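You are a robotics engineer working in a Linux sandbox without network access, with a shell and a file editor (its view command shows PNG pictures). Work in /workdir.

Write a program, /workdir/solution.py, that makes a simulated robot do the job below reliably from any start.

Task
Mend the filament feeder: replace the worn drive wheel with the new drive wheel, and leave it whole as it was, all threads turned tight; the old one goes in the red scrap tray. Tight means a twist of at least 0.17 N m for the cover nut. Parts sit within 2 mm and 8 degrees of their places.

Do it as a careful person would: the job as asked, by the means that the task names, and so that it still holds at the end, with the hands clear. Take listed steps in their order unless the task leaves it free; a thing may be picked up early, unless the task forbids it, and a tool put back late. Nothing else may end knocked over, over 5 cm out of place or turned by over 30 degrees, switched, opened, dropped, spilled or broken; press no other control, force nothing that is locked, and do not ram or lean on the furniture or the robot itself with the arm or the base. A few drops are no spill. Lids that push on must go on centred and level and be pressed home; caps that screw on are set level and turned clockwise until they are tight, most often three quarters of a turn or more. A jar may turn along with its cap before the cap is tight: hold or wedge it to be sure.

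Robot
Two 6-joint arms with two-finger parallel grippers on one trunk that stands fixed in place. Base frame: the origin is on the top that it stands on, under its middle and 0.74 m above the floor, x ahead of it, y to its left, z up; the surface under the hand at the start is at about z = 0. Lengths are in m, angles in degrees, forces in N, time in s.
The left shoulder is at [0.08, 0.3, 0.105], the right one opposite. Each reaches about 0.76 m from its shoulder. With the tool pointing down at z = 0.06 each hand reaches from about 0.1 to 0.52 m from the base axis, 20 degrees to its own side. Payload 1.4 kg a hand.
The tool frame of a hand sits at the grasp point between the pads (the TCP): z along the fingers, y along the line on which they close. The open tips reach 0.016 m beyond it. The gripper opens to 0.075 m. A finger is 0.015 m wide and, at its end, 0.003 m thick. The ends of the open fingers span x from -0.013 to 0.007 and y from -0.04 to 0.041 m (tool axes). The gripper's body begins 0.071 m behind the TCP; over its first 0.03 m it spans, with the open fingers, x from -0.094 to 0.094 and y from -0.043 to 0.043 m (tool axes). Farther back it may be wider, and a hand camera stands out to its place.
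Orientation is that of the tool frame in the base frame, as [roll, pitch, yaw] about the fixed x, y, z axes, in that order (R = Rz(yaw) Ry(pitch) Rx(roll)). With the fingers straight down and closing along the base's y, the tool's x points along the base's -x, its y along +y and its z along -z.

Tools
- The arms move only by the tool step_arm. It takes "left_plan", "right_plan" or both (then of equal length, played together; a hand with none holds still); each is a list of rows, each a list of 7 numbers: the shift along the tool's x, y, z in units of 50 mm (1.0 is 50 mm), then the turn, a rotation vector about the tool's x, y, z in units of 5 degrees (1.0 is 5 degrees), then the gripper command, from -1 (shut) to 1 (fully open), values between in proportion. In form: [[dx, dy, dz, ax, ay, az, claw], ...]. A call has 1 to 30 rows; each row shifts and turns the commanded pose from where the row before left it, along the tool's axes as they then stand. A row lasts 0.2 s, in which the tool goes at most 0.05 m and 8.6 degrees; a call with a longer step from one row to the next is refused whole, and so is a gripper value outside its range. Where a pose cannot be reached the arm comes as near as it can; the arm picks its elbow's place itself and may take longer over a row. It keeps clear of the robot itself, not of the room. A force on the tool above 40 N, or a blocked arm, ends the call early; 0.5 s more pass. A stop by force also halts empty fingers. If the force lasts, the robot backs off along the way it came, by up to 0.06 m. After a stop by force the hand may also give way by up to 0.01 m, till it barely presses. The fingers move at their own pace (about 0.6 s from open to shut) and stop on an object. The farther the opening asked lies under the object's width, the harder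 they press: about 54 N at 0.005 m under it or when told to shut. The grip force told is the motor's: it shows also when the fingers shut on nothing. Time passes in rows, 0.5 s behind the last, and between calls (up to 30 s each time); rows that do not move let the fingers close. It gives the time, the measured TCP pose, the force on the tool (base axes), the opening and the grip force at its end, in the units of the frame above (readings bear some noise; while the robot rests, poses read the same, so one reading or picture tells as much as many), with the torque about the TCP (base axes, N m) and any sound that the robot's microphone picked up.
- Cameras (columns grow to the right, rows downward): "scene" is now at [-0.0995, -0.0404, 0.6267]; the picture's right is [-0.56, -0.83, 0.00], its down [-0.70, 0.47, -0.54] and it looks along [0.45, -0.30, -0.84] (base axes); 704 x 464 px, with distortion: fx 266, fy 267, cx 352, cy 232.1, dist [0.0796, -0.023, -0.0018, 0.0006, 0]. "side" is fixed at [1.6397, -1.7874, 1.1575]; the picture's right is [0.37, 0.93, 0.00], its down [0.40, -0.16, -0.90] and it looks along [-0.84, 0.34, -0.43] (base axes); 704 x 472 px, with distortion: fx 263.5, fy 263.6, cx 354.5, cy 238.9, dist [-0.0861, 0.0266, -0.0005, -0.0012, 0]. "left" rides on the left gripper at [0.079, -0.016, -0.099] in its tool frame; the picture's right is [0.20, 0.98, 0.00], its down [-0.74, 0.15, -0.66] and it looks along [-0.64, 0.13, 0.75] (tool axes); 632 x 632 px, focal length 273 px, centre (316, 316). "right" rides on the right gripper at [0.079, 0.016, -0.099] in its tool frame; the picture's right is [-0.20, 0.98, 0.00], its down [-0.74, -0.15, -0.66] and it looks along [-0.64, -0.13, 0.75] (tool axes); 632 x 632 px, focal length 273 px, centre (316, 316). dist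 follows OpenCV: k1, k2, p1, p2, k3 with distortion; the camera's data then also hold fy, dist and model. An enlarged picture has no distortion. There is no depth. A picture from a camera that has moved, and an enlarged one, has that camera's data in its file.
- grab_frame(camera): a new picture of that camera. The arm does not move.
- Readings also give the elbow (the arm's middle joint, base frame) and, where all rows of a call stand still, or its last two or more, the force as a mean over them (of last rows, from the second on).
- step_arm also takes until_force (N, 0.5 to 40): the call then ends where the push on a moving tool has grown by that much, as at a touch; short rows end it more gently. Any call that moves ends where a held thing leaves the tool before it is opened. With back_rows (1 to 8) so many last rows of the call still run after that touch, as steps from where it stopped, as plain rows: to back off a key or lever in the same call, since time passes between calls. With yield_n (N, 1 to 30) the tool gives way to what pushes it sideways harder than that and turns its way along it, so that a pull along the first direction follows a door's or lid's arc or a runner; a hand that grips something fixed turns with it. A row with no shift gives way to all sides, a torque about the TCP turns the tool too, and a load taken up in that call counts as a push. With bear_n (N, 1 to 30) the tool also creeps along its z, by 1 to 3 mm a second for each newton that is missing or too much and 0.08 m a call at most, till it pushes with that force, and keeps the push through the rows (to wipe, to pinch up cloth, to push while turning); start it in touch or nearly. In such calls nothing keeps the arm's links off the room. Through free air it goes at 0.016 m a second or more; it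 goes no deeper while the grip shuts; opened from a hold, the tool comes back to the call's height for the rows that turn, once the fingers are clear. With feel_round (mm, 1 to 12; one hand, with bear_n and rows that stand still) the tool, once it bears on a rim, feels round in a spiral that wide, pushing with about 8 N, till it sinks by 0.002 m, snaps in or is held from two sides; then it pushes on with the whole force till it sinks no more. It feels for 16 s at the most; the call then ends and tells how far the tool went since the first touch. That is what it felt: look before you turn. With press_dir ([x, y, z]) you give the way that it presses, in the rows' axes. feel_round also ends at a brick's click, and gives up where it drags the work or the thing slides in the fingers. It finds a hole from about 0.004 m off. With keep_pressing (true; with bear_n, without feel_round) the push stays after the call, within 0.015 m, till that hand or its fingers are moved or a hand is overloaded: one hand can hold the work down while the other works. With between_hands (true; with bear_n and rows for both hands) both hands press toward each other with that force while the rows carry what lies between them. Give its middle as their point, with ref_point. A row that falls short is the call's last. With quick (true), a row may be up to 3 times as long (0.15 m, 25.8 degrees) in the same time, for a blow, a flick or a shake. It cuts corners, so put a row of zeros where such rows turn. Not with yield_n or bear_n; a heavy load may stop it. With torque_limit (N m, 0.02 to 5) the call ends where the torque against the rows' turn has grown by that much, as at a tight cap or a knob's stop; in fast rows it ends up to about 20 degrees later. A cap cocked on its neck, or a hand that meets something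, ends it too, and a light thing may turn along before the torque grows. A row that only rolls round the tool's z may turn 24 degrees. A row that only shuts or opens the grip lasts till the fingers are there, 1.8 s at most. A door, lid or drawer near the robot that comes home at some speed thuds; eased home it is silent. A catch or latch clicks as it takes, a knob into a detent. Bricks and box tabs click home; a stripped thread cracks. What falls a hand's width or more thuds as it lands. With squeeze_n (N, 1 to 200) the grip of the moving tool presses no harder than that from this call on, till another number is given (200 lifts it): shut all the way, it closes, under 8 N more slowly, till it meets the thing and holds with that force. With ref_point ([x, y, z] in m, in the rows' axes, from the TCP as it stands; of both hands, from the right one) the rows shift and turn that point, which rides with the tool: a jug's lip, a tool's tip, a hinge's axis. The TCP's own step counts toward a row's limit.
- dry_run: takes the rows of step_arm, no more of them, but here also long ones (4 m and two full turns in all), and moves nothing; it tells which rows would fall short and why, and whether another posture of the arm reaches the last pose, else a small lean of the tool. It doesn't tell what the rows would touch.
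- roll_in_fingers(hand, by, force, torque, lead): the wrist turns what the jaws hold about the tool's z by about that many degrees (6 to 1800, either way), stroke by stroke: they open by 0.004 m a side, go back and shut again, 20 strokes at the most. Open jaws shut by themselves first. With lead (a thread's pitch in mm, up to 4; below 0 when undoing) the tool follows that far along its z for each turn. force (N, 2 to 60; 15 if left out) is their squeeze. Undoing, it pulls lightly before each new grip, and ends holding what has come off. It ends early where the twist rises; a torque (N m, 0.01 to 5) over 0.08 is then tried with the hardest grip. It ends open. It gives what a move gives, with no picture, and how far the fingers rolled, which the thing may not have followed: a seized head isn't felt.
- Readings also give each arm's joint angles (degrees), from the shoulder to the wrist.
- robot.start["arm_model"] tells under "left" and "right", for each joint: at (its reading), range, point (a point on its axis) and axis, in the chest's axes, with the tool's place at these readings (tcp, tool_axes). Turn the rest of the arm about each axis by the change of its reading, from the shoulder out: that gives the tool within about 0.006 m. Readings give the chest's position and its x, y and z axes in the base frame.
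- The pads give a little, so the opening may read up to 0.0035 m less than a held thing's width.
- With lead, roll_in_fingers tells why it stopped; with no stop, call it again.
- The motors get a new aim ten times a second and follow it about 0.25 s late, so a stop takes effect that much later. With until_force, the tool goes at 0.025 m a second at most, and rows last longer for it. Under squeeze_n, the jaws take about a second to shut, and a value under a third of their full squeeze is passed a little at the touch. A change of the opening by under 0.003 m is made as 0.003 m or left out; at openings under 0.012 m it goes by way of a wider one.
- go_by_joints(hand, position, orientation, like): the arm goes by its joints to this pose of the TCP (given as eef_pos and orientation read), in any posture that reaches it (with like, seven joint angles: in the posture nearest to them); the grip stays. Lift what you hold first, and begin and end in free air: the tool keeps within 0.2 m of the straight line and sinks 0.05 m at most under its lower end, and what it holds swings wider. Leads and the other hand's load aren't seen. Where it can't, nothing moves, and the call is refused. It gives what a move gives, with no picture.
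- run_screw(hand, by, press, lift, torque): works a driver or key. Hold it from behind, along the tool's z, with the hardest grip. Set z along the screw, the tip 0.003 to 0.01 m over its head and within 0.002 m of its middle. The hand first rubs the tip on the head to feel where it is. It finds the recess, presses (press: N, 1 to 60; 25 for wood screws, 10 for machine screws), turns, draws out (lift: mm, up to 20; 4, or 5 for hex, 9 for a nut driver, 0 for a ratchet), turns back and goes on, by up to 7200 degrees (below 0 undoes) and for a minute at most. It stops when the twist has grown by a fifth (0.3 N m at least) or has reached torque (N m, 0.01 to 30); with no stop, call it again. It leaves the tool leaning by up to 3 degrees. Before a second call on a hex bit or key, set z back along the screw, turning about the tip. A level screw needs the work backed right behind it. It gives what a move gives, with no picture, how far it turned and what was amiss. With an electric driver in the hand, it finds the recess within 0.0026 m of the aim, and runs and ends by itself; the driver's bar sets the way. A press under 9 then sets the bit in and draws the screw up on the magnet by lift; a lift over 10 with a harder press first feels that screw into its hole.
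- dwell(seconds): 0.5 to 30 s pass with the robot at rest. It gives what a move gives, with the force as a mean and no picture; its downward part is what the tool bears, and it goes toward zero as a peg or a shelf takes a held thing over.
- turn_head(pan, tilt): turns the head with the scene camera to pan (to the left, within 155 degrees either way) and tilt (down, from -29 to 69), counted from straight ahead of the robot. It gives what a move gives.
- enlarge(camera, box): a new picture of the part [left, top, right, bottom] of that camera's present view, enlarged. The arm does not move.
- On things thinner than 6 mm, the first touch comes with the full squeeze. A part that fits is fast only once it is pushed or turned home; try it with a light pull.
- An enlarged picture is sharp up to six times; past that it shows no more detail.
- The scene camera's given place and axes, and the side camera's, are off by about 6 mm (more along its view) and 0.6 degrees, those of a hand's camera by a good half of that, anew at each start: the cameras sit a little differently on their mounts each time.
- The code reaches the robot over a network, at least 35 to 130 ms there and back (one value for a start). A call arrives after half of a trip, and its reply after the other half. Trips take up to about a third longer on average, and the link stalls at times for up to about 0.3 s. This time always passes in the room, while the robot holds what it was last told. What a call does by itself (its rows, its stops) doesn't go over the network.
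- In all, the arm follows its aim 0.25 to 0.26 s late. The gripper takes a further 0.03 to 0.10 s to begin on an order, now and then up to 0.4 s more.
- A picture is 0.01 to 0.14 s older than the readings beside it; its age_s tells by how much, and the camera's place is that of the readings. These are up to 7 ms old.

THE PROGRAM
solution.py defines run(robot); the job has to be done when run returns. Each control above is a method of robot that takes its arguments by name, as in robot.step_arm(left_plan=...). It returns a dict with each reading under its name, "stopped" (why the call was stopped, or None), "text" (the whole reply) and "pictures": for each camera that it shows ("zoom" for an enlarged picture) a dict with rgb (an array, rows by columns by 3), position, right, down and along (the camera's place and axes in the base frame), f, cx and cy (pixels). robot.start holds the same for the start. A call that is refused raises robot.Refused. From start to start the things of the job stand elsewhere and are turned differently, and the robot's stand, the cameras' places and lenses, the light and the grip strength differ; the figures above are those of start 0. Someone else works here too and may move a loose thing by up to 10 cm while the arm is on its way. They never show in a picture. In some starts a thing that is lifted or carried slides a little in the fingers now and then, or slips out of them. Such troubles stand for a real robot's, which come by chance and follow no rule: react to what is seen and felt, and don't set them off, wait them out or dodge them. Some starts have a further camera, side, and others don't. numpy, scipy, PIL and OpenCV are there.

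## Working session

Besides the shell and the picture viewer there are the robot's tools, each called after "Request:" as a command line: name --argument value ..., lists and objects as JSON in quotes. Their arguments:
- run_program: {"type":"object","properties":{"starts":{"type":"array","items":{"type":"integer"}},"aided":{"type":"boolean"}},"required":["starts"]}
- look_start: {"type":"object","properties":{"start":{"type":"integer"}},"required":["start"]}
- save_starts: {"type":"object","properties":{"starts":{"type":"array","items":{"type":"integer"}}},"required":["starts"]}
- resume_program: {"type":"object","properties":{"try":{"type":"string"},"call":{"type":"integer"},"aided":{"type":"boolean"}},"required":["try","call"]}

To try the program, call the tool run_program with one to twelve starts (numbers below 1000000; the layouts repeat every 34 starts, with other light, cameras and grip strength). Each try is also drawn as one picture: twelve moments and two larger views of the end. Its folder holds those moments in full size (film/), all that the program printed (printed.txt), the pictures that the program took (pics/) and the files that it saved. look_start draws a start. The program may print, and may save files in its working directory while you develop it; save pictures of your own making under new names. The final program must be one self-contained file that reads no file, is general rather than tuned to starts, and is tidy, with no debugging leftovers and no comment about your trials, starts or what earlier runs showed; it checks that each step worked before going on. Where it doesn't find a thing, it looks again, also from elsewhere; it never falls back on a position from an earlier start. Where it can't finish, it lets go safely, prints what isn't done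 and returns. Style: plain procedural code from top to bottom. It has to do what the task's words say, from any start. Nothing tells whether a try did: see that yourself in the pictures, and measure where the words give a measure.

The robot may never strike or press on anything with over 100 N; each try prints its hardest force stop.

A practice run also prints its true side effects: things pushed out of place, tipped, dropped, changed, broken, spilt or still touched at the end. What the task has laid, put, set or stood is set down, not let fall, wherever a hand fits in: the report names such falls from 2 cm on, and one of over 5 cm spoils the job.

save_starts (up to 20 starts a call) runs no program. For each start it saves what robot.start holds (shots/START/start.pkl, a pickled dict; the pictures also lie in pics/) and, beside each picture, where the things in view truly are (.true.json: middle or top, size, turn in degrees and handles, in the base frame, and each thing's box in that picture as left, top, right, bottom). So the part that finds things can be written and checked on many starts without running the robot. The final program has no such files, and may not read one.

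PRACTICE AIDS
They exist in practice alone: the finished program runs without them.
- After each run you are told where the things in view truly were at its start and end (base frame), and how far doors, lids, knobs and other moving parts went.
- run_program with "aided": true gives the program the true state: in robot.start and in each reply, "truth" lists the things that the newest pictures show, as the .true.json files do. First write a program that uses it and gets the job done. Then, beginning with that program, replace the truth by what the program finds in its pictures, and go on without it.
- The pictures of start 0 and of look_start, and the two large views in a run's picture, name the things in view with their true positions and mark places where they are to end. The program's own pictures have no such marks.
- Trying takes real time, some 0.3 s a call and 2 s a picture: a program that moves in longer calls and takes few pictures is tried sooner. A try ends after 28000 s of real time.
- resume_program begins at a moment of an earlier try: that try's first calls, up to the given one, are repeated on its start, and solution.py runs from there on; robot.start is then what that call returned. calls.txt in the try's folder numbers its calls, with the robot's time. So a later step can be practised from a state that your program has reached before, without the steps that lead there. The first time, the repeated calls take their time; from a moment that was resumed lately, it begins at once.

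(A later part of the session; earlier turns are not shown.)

```bash
cd /workdir && cat build.sh && wc -l vis.py arm.py scene.py calib.py see.py find.py plan.py task.py main.py harness.py && cat vis.py arm.py
```

```text
#!/bin/bash
cd /workdir; cat vis.py arm.py scene.py calib.py see.py find.py plan.py task.py main.py harness.py ${1:-exp0.py} > solution.py; python3 -m py_compile solution.py; python3 -m pyflakes solution.py 2>/dev/null | grep -v "redefinition"; true
  183 vis.py
  168 arm.py
   49 scene.py
   40 calib.py
  134 see.py
  167 find.py
  151 plan.py
  379 task.py
   43 main.py
  111 harness.py
 1425 total
import numpy as np, cv2
from scipy.spatial.transform import Rotation as Rot

def frame(R=None, t=(0, 0, 0)):
    T = np.eye(4)
    if R is not None:
        T[:3, :3] = R
    T[:3, 3] = t
    return T
def turn(v):
    return cv2.Rodrigues(np.radians(np.asarray(v, float)))[0]
def turn_of(R):
    return Rot.from_matrix(R[:3, :3]).as_rotvec(degrees=True)
def flat(x, y, z=0.0, yaw=0.0):
    return frame(turn([0, 0, yaw]), (x, y, z))
inv = np.linalg.inv
def carry(T, X):
    return np.asarray(X, float) @ T[:3, :3].T + T[:3, 3]
def camera_pose(p):
    U, _, V = np.linalg.svd(np.c_[p['right'], p['down'], p['along']])
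    return frame(U @ V, np.asarray(p['position']) * 1000)
def pixels(p, X):
    z = np.maximum(X[..., 2], 5.0)
    return np.stack([p['f'] * X[..., 0] / z + p['cx'] - .5, p['f'] * X[..., 1] / z + p['cy'] - .5], -1)
def slab(hx, hy, cut, z0, z1, bevel=0.0, at=(0, 0)):
    out = []
    for b, z in ((bevel, z0), (0, z0 + bevel), (0, z1 - bevel), (bevel, z1)):
        for sx in (1, -1):
            for sy in (1, -1):
                out += [(at[0] + sx * (hx - b), at[1] + sy * (hy - cut - .41 * b), z), (at[0] + sx * (hx - cut - .41 * b), at[1] + sy * (hy - b), z)]
    return np.array(out, float)
def drum(r, z0, z1, bevel=0.0, at=(0, 0), n=48):
    a = np.arange(n) * 2 * np.pi / n
    return np.vstack([np.c_[at[0] + (r - b) * np.cos(a), at[1] + (r - b) * np.sin(a), np.full(n, z)]
                      for b, z in ((bevel, z0), (0, z0 + bevel), (0, z1 - bevel), (bevel, z1))])
RIM = 144
def rim(r, z, lobes=0, depth=0.0, at=(0, 0)):
    a = np.arange(RIM) * 2 * np.pi / RIM
    r = r - depth * np.abs(np.sin(a * lobes / 2)) ** 1.6
    return np.c_[at[0] + r * np.cos(a), at[1] + r * np.sin(a), np.full(RIM, z)]
def ramp(x, a, b):
    return np.clip((x - a) / (b - a), 0, 1)
def likeness(rgb, colour):
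    r, g, b = np.moveaxis(np.asarray(rgb, np.float32), -1, 0)
    top = np.maximum(np.maximum(r, g), b) + 6
    warm, hue = (r - b) / top, (g - b) / np.maximum(r - b, 1)
    if colour == 'orange':
        return ramp(warm, .25, .45) * ramp(hue, .13, .24) * ramp(hue, .62, .52)
    if colour == 'red':
        return ramp(warm, .2, .4) * ramp(hue, .24, .13)
    if colour == 'brass':
        return ramp(warm, .12, .35) * ramp(hue, .5, .6)
    if colour == 'blue':
        return ramp((b - g) / top, .2, .32)
    if colour == 'dark':
        return ramp(np.abs(warm), .35, .15) * ramp(top, 150, 90)
    if colour == 'grey':
        return ramp(np.abs(warm), .3, .1)
    if colour == 'bench':
        return ramp(warm, -.06, -.12) * ramp((b - g) / top, .24, .17)
    if colour == 'paper':
        return ramp(warm, -.06, 0) * ramp(warm, .3, .2) * ramp(top, 70, 110)
    if colour == 'vivid':
        return ramp(np.abs(warm), .35, .55)
    return np.full(r.shape, .6)
def outline(p, X, spacing=5.0):
    """Points along the outline of a convex body (camera axes), with outward normals in the picture."""
    uv = pixels(p, X)
    i = np.arange(RIM) if len(X) == RIM else cv2.convexHull(uv.astype(np.float32), returnPoints=False)[:, 0]
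    j = np.roll(i, -1)
    side = uv[j] - uv[i]
    length = np.linalg.norm(side, axis=1) + 1e-9
    ends = np.cumsum(length)
    s = np.arange(spacing / 2, ends[-1], max(spacing, ends[-1] / 1500))
    k = np.searchsorted(ends, s)
    w = 1 - (ends[k] - s) / length[k]
    za, zb = np.maximum(X[i[k], 2], 5), np.maximum(X[j[k], 2], 5)
    w = (w * za / (w * za + (1 - w) * zb))[:, None]
    P = X[i[k]] * (1 - w) + X[j[k]] * w
    n = np.c_[side[k, 1], -side[k, 0]] / length[k, None]
    n *= np.sign(np.sum(n * (pixels(p, P) - uv[i].mean(0)), 1))[:, None]
    return P, n
def paint(mask, p, X, grow):
    hull = cv2.convexHull(np.clip(pixels(p, X), -2e4, 2e4).round().astype(np.int32))
    cv2.fillConvexPoly(mask, hull, 1)
    if grow: cv2.polylines(mask, [hull], True, 1, int(2 * grow + 1))
def visible(p, T, bodies, hidden, spacing=5.0):
    """Bodies come nearest first, as (corners, colour); those without a colour only hide others."""
    mask = hidden.copy()
    H, W = mask.shape
    out = []
    for b, (X, colour) in enumerate(bodies):
        X = carry(T, X)
        if colour:
            P, n = outline(p, X, spacing)
            uv = pixels(p, P).round().astype(int)
            ok = (uv.min(1) > 4) & (uv[:, 0] < W - 5) & (uv[:, 1] < H - 5) & (P[:, 2] > 20)
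            ok[ok] = mask[uv[ok, 1], uv[ok, 0]] == 0
            if ok.any():
                out.append((P[ok], n[ok], colour, b))
        paint(mask, p, X, 3)
    return out
def edge_scores(p, P, n, colour, reach):
    d = np.arange(-reach - 4, reach + 5, dtype=np.float32)
    g = pixels(p, P)[:, None] + n[:, None] * d[None, :, None]
    along = np.c_[-n[:, 1], n[:, 0]][:, None]
    line = np.mean([cv2.remap(p['soft'], (g + k * along).astype(np.float32), None, cv2.INTER_LINEAR, borderMode=cv2.BORDER_REPLICATE)
                    for k in (-1.5, 0, 1.5)], 0)
    step = np.linalg.norm(line[:, 2:] - line[:, :-2], axis=2)
    a, b, c = step[:, 2:-4], step[:, 3:-3], step[:, 4:-2]
    like = likeness(line, colour)
    inside, outside = like[:, 1:-7], like[:, 7:-1]
    if colour == 'dark':
        outside = outside * ramp(line[:, 7:-1].sum(2) / (line[:, 1:-7].sum(2) + 9), 1.6, 1)
    level = b / (np.linalg.norm(line[:, 4:-4], axis=2) + 40)
    score = level / (level + .1) * (.1 + inside) * (1.15 - outside) * ((b >= a) & (b > c)) * (b > 4)
    return score, d[4:-4] + np.clip(.5 * (a - c) / np.minimum(a - 2 * b + c, -1e-6), -.5, .5)
def find_edges(p, P, n, colour, reach):
    score, d = edge_scores(p, P, n, colour, reach)
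    k = (score * np.exp(-.5 * (d / (reach * .8)) ** 2)).argmax(1)
    r = np.arange(len(k))
    return d[r, k], score[r, k]
def shifted(T, centre, x):
    return T @ frame(t=centre + x[:3]) @ frame(turn(x[3:])) @ frame(t=-np.asarray(centre, float))
def search(p, T0, bodies, hidden, centre, loose, reach):
    """A wide, rough search round the pose T0 for the place where most of the outline lies on edges."""
    seen = visible(p, T0, bodies, hidden, 7)
    if not seen:
        return T0
    P, n = (np.vstack([s[k] for s in seen]) for k in (0, 1))
    score = np.vstack([edge_scores(p, *s[:3], reach)[0] for s in seen]).astype(np.float32)
    score[:, [0, -1]] = 0
    J = jacobian(p, P, n, carry(T0, centre)) @ np.kron(np.eye(2), T0[:3, :3]) * loose
    rng = np.random.default_rng(0)
    best = np.zeros((1, 6))
    last = 1e3
    for width in np.geomspace(max(reach / 5, 2), 1.5, 7):
        field = np.max([np.roll(np.pad(score, ((0, 0), (40, 40))), k, 1) * np.exp(-.5 * (k / width) ** 2)
                        for k in range(-int(2 * width), int(2 * width) + 1)], 0)
        root = np.linalg.cholesky(inv(np.eye(6) + J.T @ J / len(J) * 3 / last ** 2))
        x = np.vstack([best, best[rng.integers(len(best), size=2500)] + rng.normal(size=(2500, 6)) @ root.T])
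        k = np.clip(np.rint(x @ J.T).astype(int) + reach + 40, 0, field.shape[1] - 1)
        value = field[np.arange(len(J)), k].mean(1) - .002 * (x ** 2).sum(1)
        best, last = x[np.argsort(-value)[:30]], width
    return shifted(T0, centre, best[0] * loose)
def jacobian(p, P, n, centre):
    z = P[:, 2]
    G = p['f'] / z[:, None] * np.c_[n, -(n[:, 0] * P[:, 0] + n[:, 1] * P[:, 1]) / z]
    return np.c_[G, np.radians(np.cross(P - centre, G))]
def fit(p, T0, bodies, hidden, centre, loose, reaches=(16, 8, 4, 3), first=None):
    """Moves the pose T0 (thing in camera) till the outlines lie on edges. loose: spread of the guess in the thing's axes."""
    T = T0.copy() if first is None else first
    D = inv(T0) @ T
    x = np.r_[carry(D, centre) - centre, turn_of(D)]
    prior = np.diag(1 / np.asarray(loose, float) ** 2)
    B = np.kron(np.eye(2), T0[:3, :3])
    for reach in reaches:
        seen = visible(p, T, bodies, hidden)
        if not seen:
            return T0, dict(share=0, count=0)
        P, n = (np.vstack([s[k] for s in seen]) for k in (0, 1))
        off, score = np.hstack([find_edges(p, *s[:3], reach) for s in seen])
        J = jacobian(p, P, n, carry(T, centre)) @ B
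        dx = np.zeros(6)
        for scale in np.geomspace(reach * .7, max(.7, reach * .15), 8):
            w = np.minimum(score, .5) / (1 + ((off - J @ dx) / scale) ** 2) ** 2
            H = J.T @ (J * w[:, None]) + prior
            dx = np.linalg.solve(H, J.T @ (w * off) - prior @ x)
        x += dx
        T = shifted(T0, centre, x)
    miss = off - J @ dx
    good = (np.abs(miss) < np.maximum(1.5, .2 * p['f'] / P[:, 2])) & (score > .08)
    body = np.hstack([np.full(len(s[0]), s[3]) for s in seen])
    return T, dict(share=good.mean(), count=good.sum(), good=good, miss=miss, score=score, body=body, n=n, uv=pixels(p, P) + n * off[:, None], spread=np.sqrt(np.diag(inv(H))), x=x, H=H - prior)
def fingers(width):
    shape = ((16.2, -3.5, 4.8, .15, 2), (14.7, -7.1, 6.3, .15, 2.8), (-13, -29.3, 6.3, .4, 7.9), (-66, -74, 7, 1, 30))
    rings = [[[(x, s * (width / 2 + y), z) for x, y in ((x0, gap), (x1, gap), (x1, thick), (x0, thick / 2))]
              for z, x0, x1, gap, thick in shape] for s in (1, -1)]
    palm = [(x, y, z) for x in (-75, 12) for y in (-55, 55) for z in (-64, -160)]
    return [np.array(X, float) for X in [palm] + [r[2] + r[3] for r in rings] + [r[0] + r[1] + r[2] for r in rings]]
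def soften(p):
    p['soft'] = cv2.GaussianBlur(p['rgb'].astype(np.float32), (0, 0), .8)
    return p
import contextlib
import itertools
from types import SimpleNamespace

S = SimpleNamespace()
class Trouble(Exception):
    """A step went wrong and may be tried again."""
class Hopeless(Exception):
    """The job cannot be finished."""
JOINTS = [0, 1, 3, 4, 5, 6]
LAG_UP = np.array([.35, .95, .70, .60, .62, .50])
LAG_DOWN = np.array([.35, 1.10, 1.00, .65, .62, .50])
PLAY = np.array([.17, .08, .08, .15, .12, .25])
MOUNT = np.array([3.5, 3, 3.5, .4, .4, .4])

def chain(q):
    """Tool pose for the joint angles q, and its motion (mm, degrees) for a degree of each joint."""
    T, axes, points = np.eye(4), [], []
    for a, p, d in zip(S.axes, S.points, q - S.zero):
        axes.append(T[:3, :3] @ a)
        points.append(carry(T, p))
        R = turn(a * d)
        T = T @ frame(R, p - R @ p)
    T = T @ S.tool0
    return T, np.vstack([np.radians(np.cross(axes, T[:3, 3] - np.array(points))).T, np.array(axes).T])
def gap(T, goal):
    return np.r_[goal[:3, 3] - T[:3, 3], turn_of(goal[:3, :3] @ T[:3, :3].T)]
def angles(goal, q, low=-999, high=999):
    """Joint angles for a pose; where a joint meets its limit, the place is kept and the tool leans."""
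    weight = np.array([1, 1, 1, .1, .1, .1])
    for _ in range(40):
        T, J = chain(q)
        e, J = gap(T, goal) * weight, J * weight[:, None]
        while True:
            d = np.linalg.solve(J.T @ J + 1e-6 * np.eye(6), J.T @ e)
            held = (q <= low) & (d < 0) | (q >= high) & (d > 0)
            if not held.any():
                break
            J[:, held.argmax()] = 0
        if np.abs(d).max() < 1e-3:
            break
        q = np.clip(q + d * min(1, 20 / np.abs(d).max()), low, high)
    return q
def tool_of(reply, hand):
    return frame(Rot.from_euler('xyz', reply[hand + '_orientation'], degrees=True).as_matrix(), np.array(reply[hand + '_eef_pos']) * 1000)
def take_arm(hand):
    start = S.start
    m = start['arm_model'][hand]
    chest = frame(np.array(start['chest axes']).T, np.array(start['chest position']) * 1000)
    S.hand = hand
    S.axes = np.array(m['axis'])[JOINTS] @ chest[:3, :3].T
    S.axes /= np.linalg.norm(S.axes, axis=1)[:, None]
    S.points = carry(chest, np.array(m['point'])[JOINTS] * 1000)
    S.zero, S.range = np.array(m['at'])[JOINTS], np.array(m['range'])[JOINTS]
    S.tool0 = chest @ frame(Rot.from_matrix(np.array(m['tool_axes']).T).as_matrix(), np.array(m['tcp']) * 1000)
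    S.bias, S.play, S.lead = np.zeros(6), np.zeros(6), np.zeros(6)
    S.opening = 75.0
    S.mount0 = S.mount = inv(camera_pose(start['pictures'][hand])) @ tool_of(start, hand)
    note(S.reply)
def note(reply):
    h = S.hand
    S.reply = reply
    S.q = angles(tool_of(reply, h), np.array(reply[h + '_joint angles'])[JOINTS])
    S.width = reply[h + '_grip_width'] * 1000
    S.force = np.array(reply[h + '_contact_force'])
    S.torque = np.array(reply[h + '_wrist_torque'])
    S.heard += str(reply.get('heard', ''))
    return reply
def hand_pose(q=None):
    return chain((S.q if q is None else q) + S.bias + S.play)[0]
def posture(goal):
    """Motor angles for a true pose."""
    out = carry(goal, (-44, 0, -200)) - S.points[0]
    bearing = np.degrees(np.arctan2(out[1], out[0]))
    q = np.array([bearing * S.axes[0, 2], 25, 90, 65, 90, wrap(yaw_of(goal) - bearing - 180) * S.axes[5, 2]])
    off = S.bias + S.play
    return angles(goal, q, off + (-999, -999, 26, -999, -999, -999), off + (999, 999, 999, S.range[3, 1] - 1, 999, 999)) - off
def upright(point, yaw):
    """The pose with the fingers straight down and the tool's x (the camera's side) at this yaw."""
    return frame(turn([0, 0, yaw]) @ np.diag([1.0, -1, -1]), point)
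def yaw_of(T):
    return np.degrees(np.arctan2(T[1, 0], T[0, 0]))
def wrap(a, period=360):
    return (a + period / 2) % period - period / 2
def rows_between(a, b):
    """As few rows as will take the tool from the joint angles a to b."""
    for n in itertools.count(2):
        poses = [chain(q)[0] for q in np.linspace(a, b, n)]
        rows = np.array([(*D[:3, 3] / 50, *turn_of(D) / 5, S.opening / 37.5 - 1) for D in inv(poses[:-1]) @ poses[1:]])
        if np.linalg.norm(rows[:, :3], axis=1).max() < .9 and np.linalg.norm(rows[:, 3:6], axis=1).max() < 1.6:
            return rows.round(6).tolist()
def send(aims, **how):
    """Runs the motors' aims through these joint angles. S.lead is how far the aim is ahead of the joints."""
    hand, aims = S.hand, [S.q + S.lead, *np.clip(aims, S.range[:, 0] + .2, S.range[:, 1] - .2)]
    rows = [row for a, b in zip(aims, aims[1:]) for row in rows_between(a, b)]
    for k in range(0, len(rows), 30):
        reply = note(S.robot.step_arm(**{hand + '_plan': rows[k:k + 30]}, **how))
        short = 'out of reach' in reply['text']
        if short:
            with contextlib.suppress(S.robot.Refused):
                note(S.robot.go_by_joints(hand=hand, position=reply[hand + '_eef_pos'], orientation=reply[hand + '_orientation'],
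                                          like=reply[hand + '_joint angles']))
        if short or reply['stopped']:
            break
    S.lead = np.zeros(6) if short or reply['stopped'] else aims[-1] - S.q
    if S.held and S.opening == 0 and S.width < S.held.width - 5:
        part, S.held = S.held, None
        part.pose, part.state = hand_pose() @ part.grasp, 'lost'
        raise Trouble(f'the {part.name} left the fingers')
    if reply['stopped'] or short and np.abs(aims[-1] - S.q).max() > 6:
        S.shunned.append(hand_pose(aims[-1]))
        raise Trouble('the hand could not get where it was sent')
def lag(step):
    return np.where(step > 0, LAG_UP, -LAG_DOWN) * ramp(np.abs(step), .02, .08)
def relearn(moved):
    sure = .5 * ramp(np.abs(moved), .1, .5)
    S.lead = np.clip((1 - sure) * S.lead + sure * lag(moved), -1.5 * LAG_DOWN, 1.5 * LAG_UP)
def travel(*goals, pace=20.0, swing=6.5):
    """Straight lines through the poses, with the joints' friction allowed for."""
    path = [S.q]
    for goal in goals:
        a, b = path[-1], posture(goal)
        A, B = hand_pose(a), hand_pose(b)
        n = int(max(np.linalg.norm(gap(A, B)[:3]) / pace, (abs(b - a)[0] + abs(b - a)[5] + abs(np.sum((b - a)[1:4]))) / swing)) + 1
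        for w in np.arange(1, n + 1) / n:
            q = a + w * (b - a)
            path.append(posture(frame(hand_pose(q)[:3, :3], A[:3, 3] + w * (B - A)[:3, 3])))
    aims = [b + lag(b - a) for a, b in zip(path, path[1:])]
    send([S.q + lag(path[1] - S.q) * .8] + aims + aims[-1:])
def settle(goal, tolerance, point=(0, 0, 10), tries=8):
    """Small corrections by as few joints as will do, till a point of the tool is where the goal puts it."""
    tolerance = np.asarray(tolerance, float)[[0, 0, 1, 2, 2, 3]]
    offset = frame(t=point)
    goal = hand_pose(posture(goal)) @ offset
    for k in range(tries + 1):
        T, J = chain(S.q + S.bias + S.play)
        J[:3] += np.radians(np.cross(J[3:].T, T[:3, :3] @ point)).T
        e, J = gap(T @ offset, goal) / tolerance, J / tolerance[:, None]
        if max(np.hypot(*e[:2]), np.hypot(*e[3:5]), abs(e[2]), abs(e[5])) < 1:
            return True
        if k == tries or np.linalg.norm(S.force) > 18:
            return False
        options = []
        for use in itertools.product((0, 1), repeat=6):
            step = np.linalg.solve((J * use).T @ (J * use) + .02 * np.eye(6), (J * use).T @ e)
            left = e - J @ step
            options.append((8 * np.sum(np.maximum(np.abs(left) - .5, 0)) + left @ left + .012 * np.sum((J * use) ** 2), step))
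        step = min(options[1:], key=lambda o: o[0])[1]
        before = S.q
        lead = np.where((step * S.lead > 0) & (np.abs(S.lead) > .8 * np.abs(lag(step))), S.lead, .8 * lag(step))
        send([S.q + step + lead] * 2)
        relearn(S.q - before)
def grip(opening, **how):
    S.opening = opening
    send([S.q + S.lead], **how)
def spin(point, by, rise=0.0, swing=6.5):
    """Turns the upright tool about a point; above zero is clockwise, seen from above."""
    n, yaw = int(abs(by) / 40) + 1, yaw_of(hand_pose())
    travel(*[upright(np.add(point, (0, 0, rise * w)), yaw - by * w) for w in np.arange(1, n + 1) / n], swing=swing)
def room_to_turn(point, way, limit=110):
    """How far the upright tool can turn about a point, clockwise (way 1) or back (way -1)."""
    yaw = yaw_of(hand_pose())
    for by in range(0, 300, 5):
        if -posture(upright(point, yaw - way * (by + 5)))[5] * way * S.axes[5, 2] > limit:
            break
    return by
def raised(T, by):
    return flat(0, 0, by) @ T
```

```bash
cd /workdir && cat see.py find.py
```

```text
def make_part(name, kind, width, height, seat, entry, bite, colour, model, lobes=0, under=None):
    """A part's frame stands in the middle of its underside. It goes onto its pin at the height entry, and on the feeder the
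    fingers reach down over it by bite. model is its outline from above, under that from below where the two differ."""
    body = slab(58, 22, 9, 0, 9) if kind == 'cover' else drum(width / 2 + .3, 0, height, n=16)
    return SimpleNamespace(name=name, kind=kind, width=width, height=height, seat=flat(*seat), entry=entry, bite=bite, colour=colour,
                           model=model, lobes=lobes, under=under, body=body, middle=np.array([0, 0, height / 2]),
                           over=frame(turn([0, 180, 0]), (0, 0, height)), sided=False, state='fitted', pose=None, grasp=None, rise=0.0)
def list_parts():
    nut = [(rim(3.35, 12), 'any'), (rim(12.08, 11.7, 18, .6), 'any'), (drum(12, 3, 12), None), (rim(12.18, .3, 18, .6), 'any')]
    knob = [(drum(13, 2, 15), None), (rim(17, 15, 8, 1.8), 'blue'), (drum(17, 6, 15), None), (rim(17, .6, 8, 1.8), 'blue')]
    wheel = [(rim(4.35, 18), 'any'), (rim(15.05, 17.6), 'any'), (drum(15, 3, 18), None), (rim(15.05, .4), 'any')]
    bearing = [(rim(6.45, 9), 'any'), (rim(11.28, 9), 'blue'), (drum(14.1, 0, 9, .6), 'any')]
    socket = [(drum(6.4, 18, 18, n=6), 'any')] + wheel[1:]
    S.knob = make_part('feed knob', 'knob', 32, 16, (0, 0, 81), 91, 13, 'blue', knob, 8, [(rim(4.3, 16), 'any')] + knob)
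    S.nuts = [make_part('cover nut', 'nut', 24, 12, (x, 0, 79), 86.3, 9.5, 'any', nut, 18) for x in (-46, 46)]
    S.cover = make_part('cover', 'cover', 44, 9, (0, 0, 70), 91, 8.5, 'orange', [(slab(58, 22.1, 9, 0, 9, 1), 'orange')])
    S.bearing = make_part('bearing', 'bearing', 28, 9, (0, 0, 60), 91, 7.5, 'blue', bearing)
    S.worn = make_part('worn wheel', 'wheel', 30, 18, (0, 0, 42), 91, 8, 'any', wheel, 0, socket)
    S.new = make_part('new wheel', 'wheel', 30, 18, (0, 0, 42), 91, 7, 'brass', wheel, 0, socket)
    S.new.state = 'lost'
    S.new.sided = S.knob.sided = True
    S.parts = [S.knob, *S.nuts, S.cover, S.bearing, S.worn, S.new]
PINS = [drum(4, 42, 91, n=8)] + [drum(r, 42, z, at=(x, 0), n=8) for x in (-46, 46) for r, z in ((3, 86.3), (5.3, 70))]
GEAR = [X * (end, end, 1) for end in (1, -1) for X in (slab(24, 8, 0, 42, 53, at=(40, -21)), slab(4, 9, 0, 42, 56, at=(15, -27)),
                                                        slab(4, 9, 0, 42, 56, at=(15, 27)), drum(10, 42, 58, at=(26.5, 0), n=8))]
FRAME = [(X, None) for X in PINS + GEAR] + [(slab(58, 31.15, 8, 40.6, 42.1, .7), 'red'), (slab(24, 24, 0, 7, 36), None), (slab(75, 55, .5, 2.4, 7.2, .5), 'grey')]
WHOLE, WIDE, NEAR, CLOSE = (0, 0, 632, 632), (86, 0, 546, 460), (146, 50, 486, 390), (216, 180, 416, 380)
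def pose_of(part):
    return hand_pose() @ part.grasp if part is S.held else S.feeder @ part.seat if part.state == 'fitted' else part.pose
def picture(camera, box):
    reply = S.reply
    p = soften(dict(S.robot.enlarge(camera=camera, box=[int(v) for v in box])['pictures']['zoom']))
    p['hidden'] = np.zeros(p['rgb'].shape[:2], np.uint8)
    if camera == 'scene':
        p['view'] = S.scene_view = inv(camera_pose(p))
        cube = grid((-1, 1), (-1, 1), (-1, 1))
        for hand in ('left', 'right'):
            tool = tool_of(reply, hand)
            shoulder, elbow, wrist = S.shoulders[hand], np.array(reply[hand + '_elbow']) * 1000, carry(tool, (-44, 0, -240))
            for a, b in ((shoulder * (1, 1, 0), shoulder), (shoulder, elbow), (elbow + (0, 0, 50), wrist), (wrist, carry(tool, (-35, 0, -90)))):
                paint(p['hidden'], p, carry(p['view'], np.vstack([a + 36 * cube, b + 36 * cube])), 0)
            for X in fingers(reply[hand + '_grip_width'] * 1000):
                paint(p['hidden'], p, carry(p['view'] @ tool, X), p['f'] / 100)
        around = grid(range(100, 400, 10), range(-250, 250, 10), [0])
    else:
        p['view'], p['width'] = S.mount @ inv(hand_pose()), S.width
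        for X in fingers(S.width):
            paint(p['hidden'], p, carry(S.mount, X), p['f'] / 110)
        paint(p['hidden'], p, grid((-55, 55), (45, 150), [100]), 0)
        around = hand_pose()[:3, 3] * (1, 1, 0) + grid(range(-160, 161, 10), range(-160, 161, 10), [0])
    if camera not in S.tint:
        S.tint[camera] = tint_of(p, around)
    p['soft'] *= S.tint[camera]
    return p
def snap(box):
    return picture(S.hand, box)
def overview():
    height, width = S.start['pictures']['scene']['rgb'].shape[:2]
    return picture('scene', (0, 0, width, height)) if S.has_head else zoom_on('scene', grid((100, 450), (-400, 400), [0]), 100)
def zoom_on(camera, X, margin):
    """An enlarged picture of these points and what lies round them."""
    lens = S.start['pictures'][camera]
    view = S.mount @ inv(hand_pose()) if camera == S.hand else S.scene_view
    uv = pixels(lens, carry(view, (X[:, None] + margin * grid((-1, 1), (-1, 1), [0])).reshape(-1, 3)))
    size = np.array(lens['rgb'].shape[1::-1])
    side = np.clip(np.ptp(uv, axis=0).max(), 130, size.min())
    corner = np.clip((uv.min(0) + uv.max(0) - side) / 2, 0, size - side)
    return picture(camera, (*corner, *corner + side))
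def see_feeder(p, rough=False, learn=False):
    """Fits the feeder's outline, which tells where the hand truly is."""
    bodies = [(carry(inv(S.feeder) @ pose_of(q), q.body), None) for q in S.parts if q is S.held or q.state != 'lost' and q is not S.cover]
    if S.cover is not S.held and S.cover.state != 'lost':
        bodies.append((carry(inv(S.feeder) @ pose_of(S.cover), S.cover.model[0][0]), 'orange' if S.cover.state == 'fitted' else None))
    bodies += FRAME
    guess = T = S.mount @ inv(hand_pose()) @ S.feeder
    loose = np.array([10, 10, 8, 3.5, 3.5, 4]) if rough else np.array([2, 2, 2, .5, .5, .6])
    for reach in (70, 40, 16) if rough else (20,):
        T = search(p, T, bodies, p['hidden'], HEART, loose, reach)
    T, info = fit(p, guess, bodies, p['hidden'], HEART, loose, (6, 4, 3), T)
    good = info['share'] > .65 and info['count'] > 60
    if good:
        if learn:
            S.views.append((S.q, T, info['H']))
            calibrate()
        take_up_play(T, info['H'])
        p['view'] = S.mount @ inv(hand_pose())
    log('feeder', info['share'], info['count'], info.get('x'), 'play', S.play)
    return good
def see_part(p, part, guess, loose, hidden=None):
    """The part's pose near a guess, and the share of its outline that is seen there."""
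    hidden = p['hidden'] if hidden is None else hidden
    guess, loose = p['view'] @ guess, np.array(loose, float)
    from_below = guess[:3, 2] @ carry(guess, part.middle) > 0
    over, model = (part.over, part.under or part.model) if from_below else (np.eye(4), part.model)
    lobes = 6 if from_below and part.kind == 'wheel' else part.lobes
    if part.kind != 'cover':
        loose[5] = 45 / lobes if lobes else .01
    best = guess @ over, dict(share=0, count=0)
    for phase in np.array([0, 1, -1, 2, -2]) * 72 / lobes if lobes else [0]:
        start = T = guess @ over @ flat(0, 0, 0, phase)
        reach = int(3 * max(*loose[:3], loose[5] * (part.kind == 'cover')) * p['f'] / max(guess[2, 3], 50)) + 4
        for reach in (min(reach, 160), 24) if reach > 36 else (reach,):
            T = search(p, T, model, hidden, part.middle, loose, reach)
        T, info = fit(p, start, model, hidden, part.middle, loose, (5, 4, 3), T)
        if info['count'] > 25 and info['share'] > best[1]['share']:
            best = T, info
    log('see', part.name, best[1]['share'], best[1]['count'], best[1].get('x'))
    return inv(p['view']) @ best[0] @ over, best[1]['share']
def see_held():
    """Measures how the part sits in the fingers."""
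    part = S.held
    p = snap(NEAR if part.kind == 'cover' else CLOSE)
    for loose, least in (((.8, .8, .8, 1.2, 1.2, 1), .8), ((3, 3, 3, 6, 6, 1), .6)):
        pose, share = see_part(p, part, pose_of(part), loose)
        if share > least:
            part.grasp = inv(hand_pose()) @ pose
            break
    log('held', carry(part.grasp, part.middle), np.degrees(part.grasp[:2, 2]), S.width)
def level_of(part):
    """The height of the part's underside on its shaft or studs as the hand's camera sees it; None if it is not there."""
    see_feeder(snap(NEAR))
    foot = S.feeder @ flat(*part.seat[:2, 3])
    p = zoom_on(S.hand, carry(foot, np.vstack([part.body + (0, 0, z) for z in (part.seat[2, 3], part.entry)])), 8)
    def look(level):
        hidden = p['hidden'].copy()
        for X in PINS:
            top = (level + part.height) * (part.kind == 'cover' or abs(X[:, 0].mean() - part.seat[0, 3]) < 1)
            if X[:, 2].max() > max(top, level):
                paint(hidden, p, carry(p['view'] @ S.feeder, np.maximum(X, (-99, -99, max(top, level)))), 4)
        pose, share = see_part(p, part, raised(foot, level), (.6, .6, 1.2, 1, 1, .5), hidden)
        return share, pose[2, 3] - foot[2, 3]
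    share, level = look(max(look(level) for level in np.arange(part.seat[2, 3], part.entry, 3))[1])
    log('level', part.name, share, level, where(part))
    return level if share > .62 else None
def edge_fields(p):
    """For each of eight directions, how surely an edge runs that way near each pixel."""
    light = np.linalg.norm(p['soft'], axis=2, keepdims=True) + 40
    gx, gy = (cv2.Sobel(p['soft'], cv2.CV_32F, *order) / (4 * light) for order in ((1, 0), (0, 1)))
    rise = [np.linalg.norm(gx * np.cos(a) + gy * np.sin(a), axis=2) for a in np.arange(8) * np.pi / 8]
    level = [np.maximum(rise[k - 4] - 1.2 * rise[k] - .01, 0).astype(np.float32) for k in range(8)]
    return np.array([cv2.GaussianBlur(cv2.dilate(x / (x + .05), np.ones((4, 4))), (0, 0), .8) for x in level])
def contour(part, R, toward):
    """Points on the edges of the part, turned by R and seen from these directions, and the way that the edge runs at each."""
    half, toward = np.array([0, 0, part.height / 2]), toward @ R
    if part.kind == 'cover':
        ring = np.vstack([grid(range(-42, 43, 14), (-22, 22), [0]), grid((-58, 58), (-9, -3, 3, 9), [0])])
        along = np.where(np.abs(ring[:, :1]) > 50, (0, 1, 0), (1, 0, 0))
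    else:
        ring = drum(part.width / 2, 0, 0, n=20)[:20]
        along = np.cross((0, 0, .05), ring)
    near = np.sign(toward[:, None, 2:]) * half
    X, along = [ring + near, np.where((toward @ ring.T > 0)[..., None], ring - near, ring + near)], [along, along]
    if R[2, 2] < .5:
        side = np.cross(toward, (0, 0, part.width / 2)) / np.hypot(*toward.T[:2])[:, None]
        X += [way * side[:, None] + np.linspace(-.7 * half, .7 * half, 8) for way in (1, -1)]
        along += [np.tile(half / 9, (16, 1))]
    return np.concatenate(X, 1) @ R.T, np.vstack(along) @ R.T
def over_deck(points, margin):
    return (np.abs(carry(inv(S.feeder), points)[..., :2]) < (58 + margin, 31 + margin)).all(-1)
def could_lie(part, spots):
    """Whether the part's middle could rest at these places, within the hand's reach."""
    others = np.array([carry(pose_of(q), q.middle) for q in S.parts if q is not part and q.state != 'lost' and 'cover' not in (q.kind, part.kind)] + [(0, 0, 0)])
    z = spots[:, 2]
    rests = np.where(z > 42, over_deck(spots, 6) & (z < 110), ~over_deck(spots, -6) & (z > part.height / 2 - 9))
    return rests & (reach_of(spots) < 600) & (np.linalg.norm(spots[:, None] - others, axis=2).min(1) > 13)
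def likely_poses(p, part, farthest):
    """Poses of the part, standing or on its side, whose contour lies on edges in the picture; the best come first."""
    fields, eye = edge_fields(p), inv(p['view'])[:3, 3]
    if S.leaflet is not None:
        page = carry(p['view'] @ S.leaflet @ EASEL, grid(range(-215, 216, 43), range(15, 316, 30), [0]))
        if (page[:, 2] > 30).any():
            paint(p['hidden'], p, page[page[:, 2] > 30], 0)
    colour = cv2.blur(shade(p, part.colour).astype(np.float32) * (p['hidden'] == 0), (25, 25))
    busy = cv2.blur(fields.max(0) * (p['hidden'] == 0), (61, 61)) + (part.kind == 'cover')
    uv = np.argwhere(((colour > .12) & (busy > .08))[::3, ::3])[:, ::-1] * 3
    if part.kind == 'cover':
        turns = [turn([0, 0, yaw_of(part.pose) + yaw]) for yaw in range(-90, 90, 3)]
    else:
        turns = [np.eye(3)] + [turn([0, 0, yaw]) @ turn([0, 90, 0]) for yaw in range(0, 180, 15)]
    found, hidden, bare = [], p['hidden'].copy(), (.4 + .6 * shade(p, 'bench')) * ramp(fields.max(0), .7, .3)
    for floor in (80, 62, 44, 2):
        if floor < 10:
            paint(hidden, p, carry(p['view'] @ S.feeder, slab(58, 31, 8, 36, 42)), 3)
        fields[:, hidden > 0] = .3
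        for R in turns:
            spots = ground(p, uv, floor - ((part.body - part.middle) @ R.T)[:, 2].min())
            spots = spots[(np.linalg.norm(spots - eye, axis=1) < farthest) & could_lie(part, spots)]
            X, along = contour(part, R, eye - spots)
            a, b = (pixels(p, carry(p['view'], spots[:, None] + X + step)) for step in (0, along))
            way = np.arctan2((b - a)[..., 1], (b - a)[..., 0])
            u, v = np.moveaxis(np.clip(np.rint(a).astype(int), 0, np.array(colour.shape[::-1]) - 1), -1, 0)
            weights = np.cos(way - np.arange(4)[:, None, None] * np.pi / 4) ** 4 + .01
            by_way = (fields[np.rint(way * 8 / np.pi).astype(int) % 8, v, u] * weights).sum(2) / weights.sum(2)
            alone = sample(p, bare, spots[:, None] + 1.5 * X, .5).mean(1)
            score = (2 * by_way.min(0) + by_way.mean(0)) / 3 * (.8 + .3 * alone) - .03 * (R[2, 2] < .5)
            found += [(score[k], frame(R, spots[k]) @ frame(t=-part.middle)) for k in np.argsort(-score)[:40]]
    out = []
    for score, pose in sorted(found, key=lambda f: -f[0]):
        at = pixels(p, carry(p['view'] @ pose, part.middle))
        if len(out) < 6 and all(np.linalg.norm(at - other) > 14 or abs(pose[2, 2] - T[2, 2]) > .5 for _, T, other in out):
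            out.append((score, pose, at))
    log('likely', part.name, [(round(float(s), 2), carry(inv(S.feeder) @ T, part.middle).round().tolist(), round(tilt_of(T))) for s, T, _ in out])
    return [pose for score, pose, _ in out if score > .4]
def recognise(part, guess):
    """The part's pose if the hand's camera, enlarged, shows it near the guess with either face up; else None."""
    p = zoom_on(S.hand, carry(guess, part.body), 10)
    best = 0, None
    for loose in ((3, 3, 3, .5, .5, 4), (4, 4, 4, 9, 9, 4)):
        for start in (guess, guess @ part.over) if part.under and abs(facing(part, guess)) > .4 else [guess]:
            pose, share = see_part(p, part, start, loose)
            best = max(best, (share + .07 * (part is S.knob and facing(part, start) < 0), pose), key=lambda b: b[0])
        if best[0] > .88:
            break
    return best[1] if best[0] > .72 and could_lie(part, carry(best[1], [part.middle]))[0] else None
def facing(part, pose):
    """1 if the part's top faces the hand's camera, -1 if its underside does, 0 if it is seen edge on."""
    ray = (hand_pose() @ inv(S.mount))[:3, 3] - carry(pose, part.middle)
    return pose[:3, 2] @ ray / np.linalg.norm(ray)
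def confirm(part, pose):
    """Looks at a find again, from near by and from another side, where one of its faces shows."""
    middle = carry(pose, part.middle)
    edge_on = [middle + side * np.cross(pose[:3, 2], (0, 0, 170)) + (0, 0, 215) for side in (1, 0, -1)]
    look_at(middle, 2 * edge_on if abs(pose[2, 2]) < .5 else [(hand_pose() @ inv(S.mount))[:3, 3]])
    seen = recognise(part, pose)
    if seen is None:
        near = [T for T in likely_poses(snap(WHOLE), part, 480) if np.linalg.norm(carry(T, part.middle) - middle) < 30]
        seen = next((T for T in (recognise(part, guess) for guess in near) if T is not None), None)
    return seen if seen is not None and abs(facing(part, seen)) > .3 else None
def places_to_look(part):
    feeder = S.feeder[:3, 3]
    if part.pose is not None:
        last = part.pose[:3, 3] * (1, 1, 0)
        yield from [last + (0, 0, 80 * over_deck(last, 6))] * 2
    for middle in [feeder] + [feeder + d for d in grid((-200, 200), (-200, 200), [0])]:
        for pose in likely_poses(zoom_on('scene', middle[None], 230), part, 1200)[:2]:
            yield pose[:3, 3]
        if middle is feeder:
            yield from carry(S.feeder, drum(140, 0, 0, n=6)[:6])
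    yield from carry(S.feeder, drum(300, 0, 0, n=8)[:8])
def sits_on_pin(part):
    """Looks whether a part that was last near its own pin is on it."""
    if part.pose is not None and off_centre(part) < 20:
        go_over(raised(grasp_for(part, S.feeder @ part.seat, part.bite), part.entry - part.seat[2, 3] + part.bite + 8))
        level = level_of(part)
        if level is not None and level < part.entry - .5:
            part.state, part.rise = 'fitted', max(0, level - part.seat[2, 3])
    return part.state == 'fitted'
def find(part):
    """Searches for a part whose place is not known."""
    grip(75)
    if sits_on_pin(part):
        return
    eyes, tried = [], []
    for place in places_to_look(part):
        if not 110 < reach_of(place) < 600:
            continue
        eyes.append(look_at(place, eyes[-1:]))
        finds = []
        for rank, guess in enumerate(likely_poses(snap(WHOLE), part, 480)):
            if all(np.abs(gap(guess, T)).max() > 10 for T in tried):
                if abs(facing(part, guess)) > .3 and (seen := recognise(part, guess)) is not None:
                    finds.insert(0, seen)
                    break
                if rank < 2 and abs(facing(part, guess)) < .45:
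                    finds.append(guess)
        for guess in finds:
            tried.append(guess)
            if (seen := confirm(part, guess)) is not None:
                part.pose, part.state = seen, 'loose'
                log('FOUND', part.name, where(part))
                sits_on_pin(part)
                return
    raise Hopeless(f'the {part.name} is not to be found')
def tray_guesses():
    yield S.tray
    for pan in (0, -50, 50) if S.has_head else [0]:
        face_feeder(pan)
        pose, score = match([overview()], TRAY_MARKS, 180)
        face_feeder()
        if score > .55:
            yield pose
    yield from (flat(*at) for at in carry(S.feeder, drum(200, 0, 0, n=6)[:6]))
def find_tray():
    """Looks at the tray from above, as it may have been moved."""
    for pose in tray_guesses():
        for _ in range(2):
            look_at(carry(pose, (0, 0, 20)), backs=(-15, 15))
            p = snap(WHOLE)
            if S.held:
                paint(p['hidden'], p, carry(p['view'] @ pose_of(S.held), S.held.body), 3)
            pose, score = match([p], TRAY_MARKS, 180)
            log('tray', score, pose[:3, 3], yaw_of(pose))
            if score > .72:
                S.tray = pose
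                return
            if score < .5:
                break
    raise Hopeless('the scrap tray is not to be found')
def face_feeder(aside=0):
    if S.has_head:
        S.robot.turn_head(pan=float(np.degrees(np.arctan2(S.feeder[1, 3], S.feeder[0, 3])) + aside), tilt=58)
```

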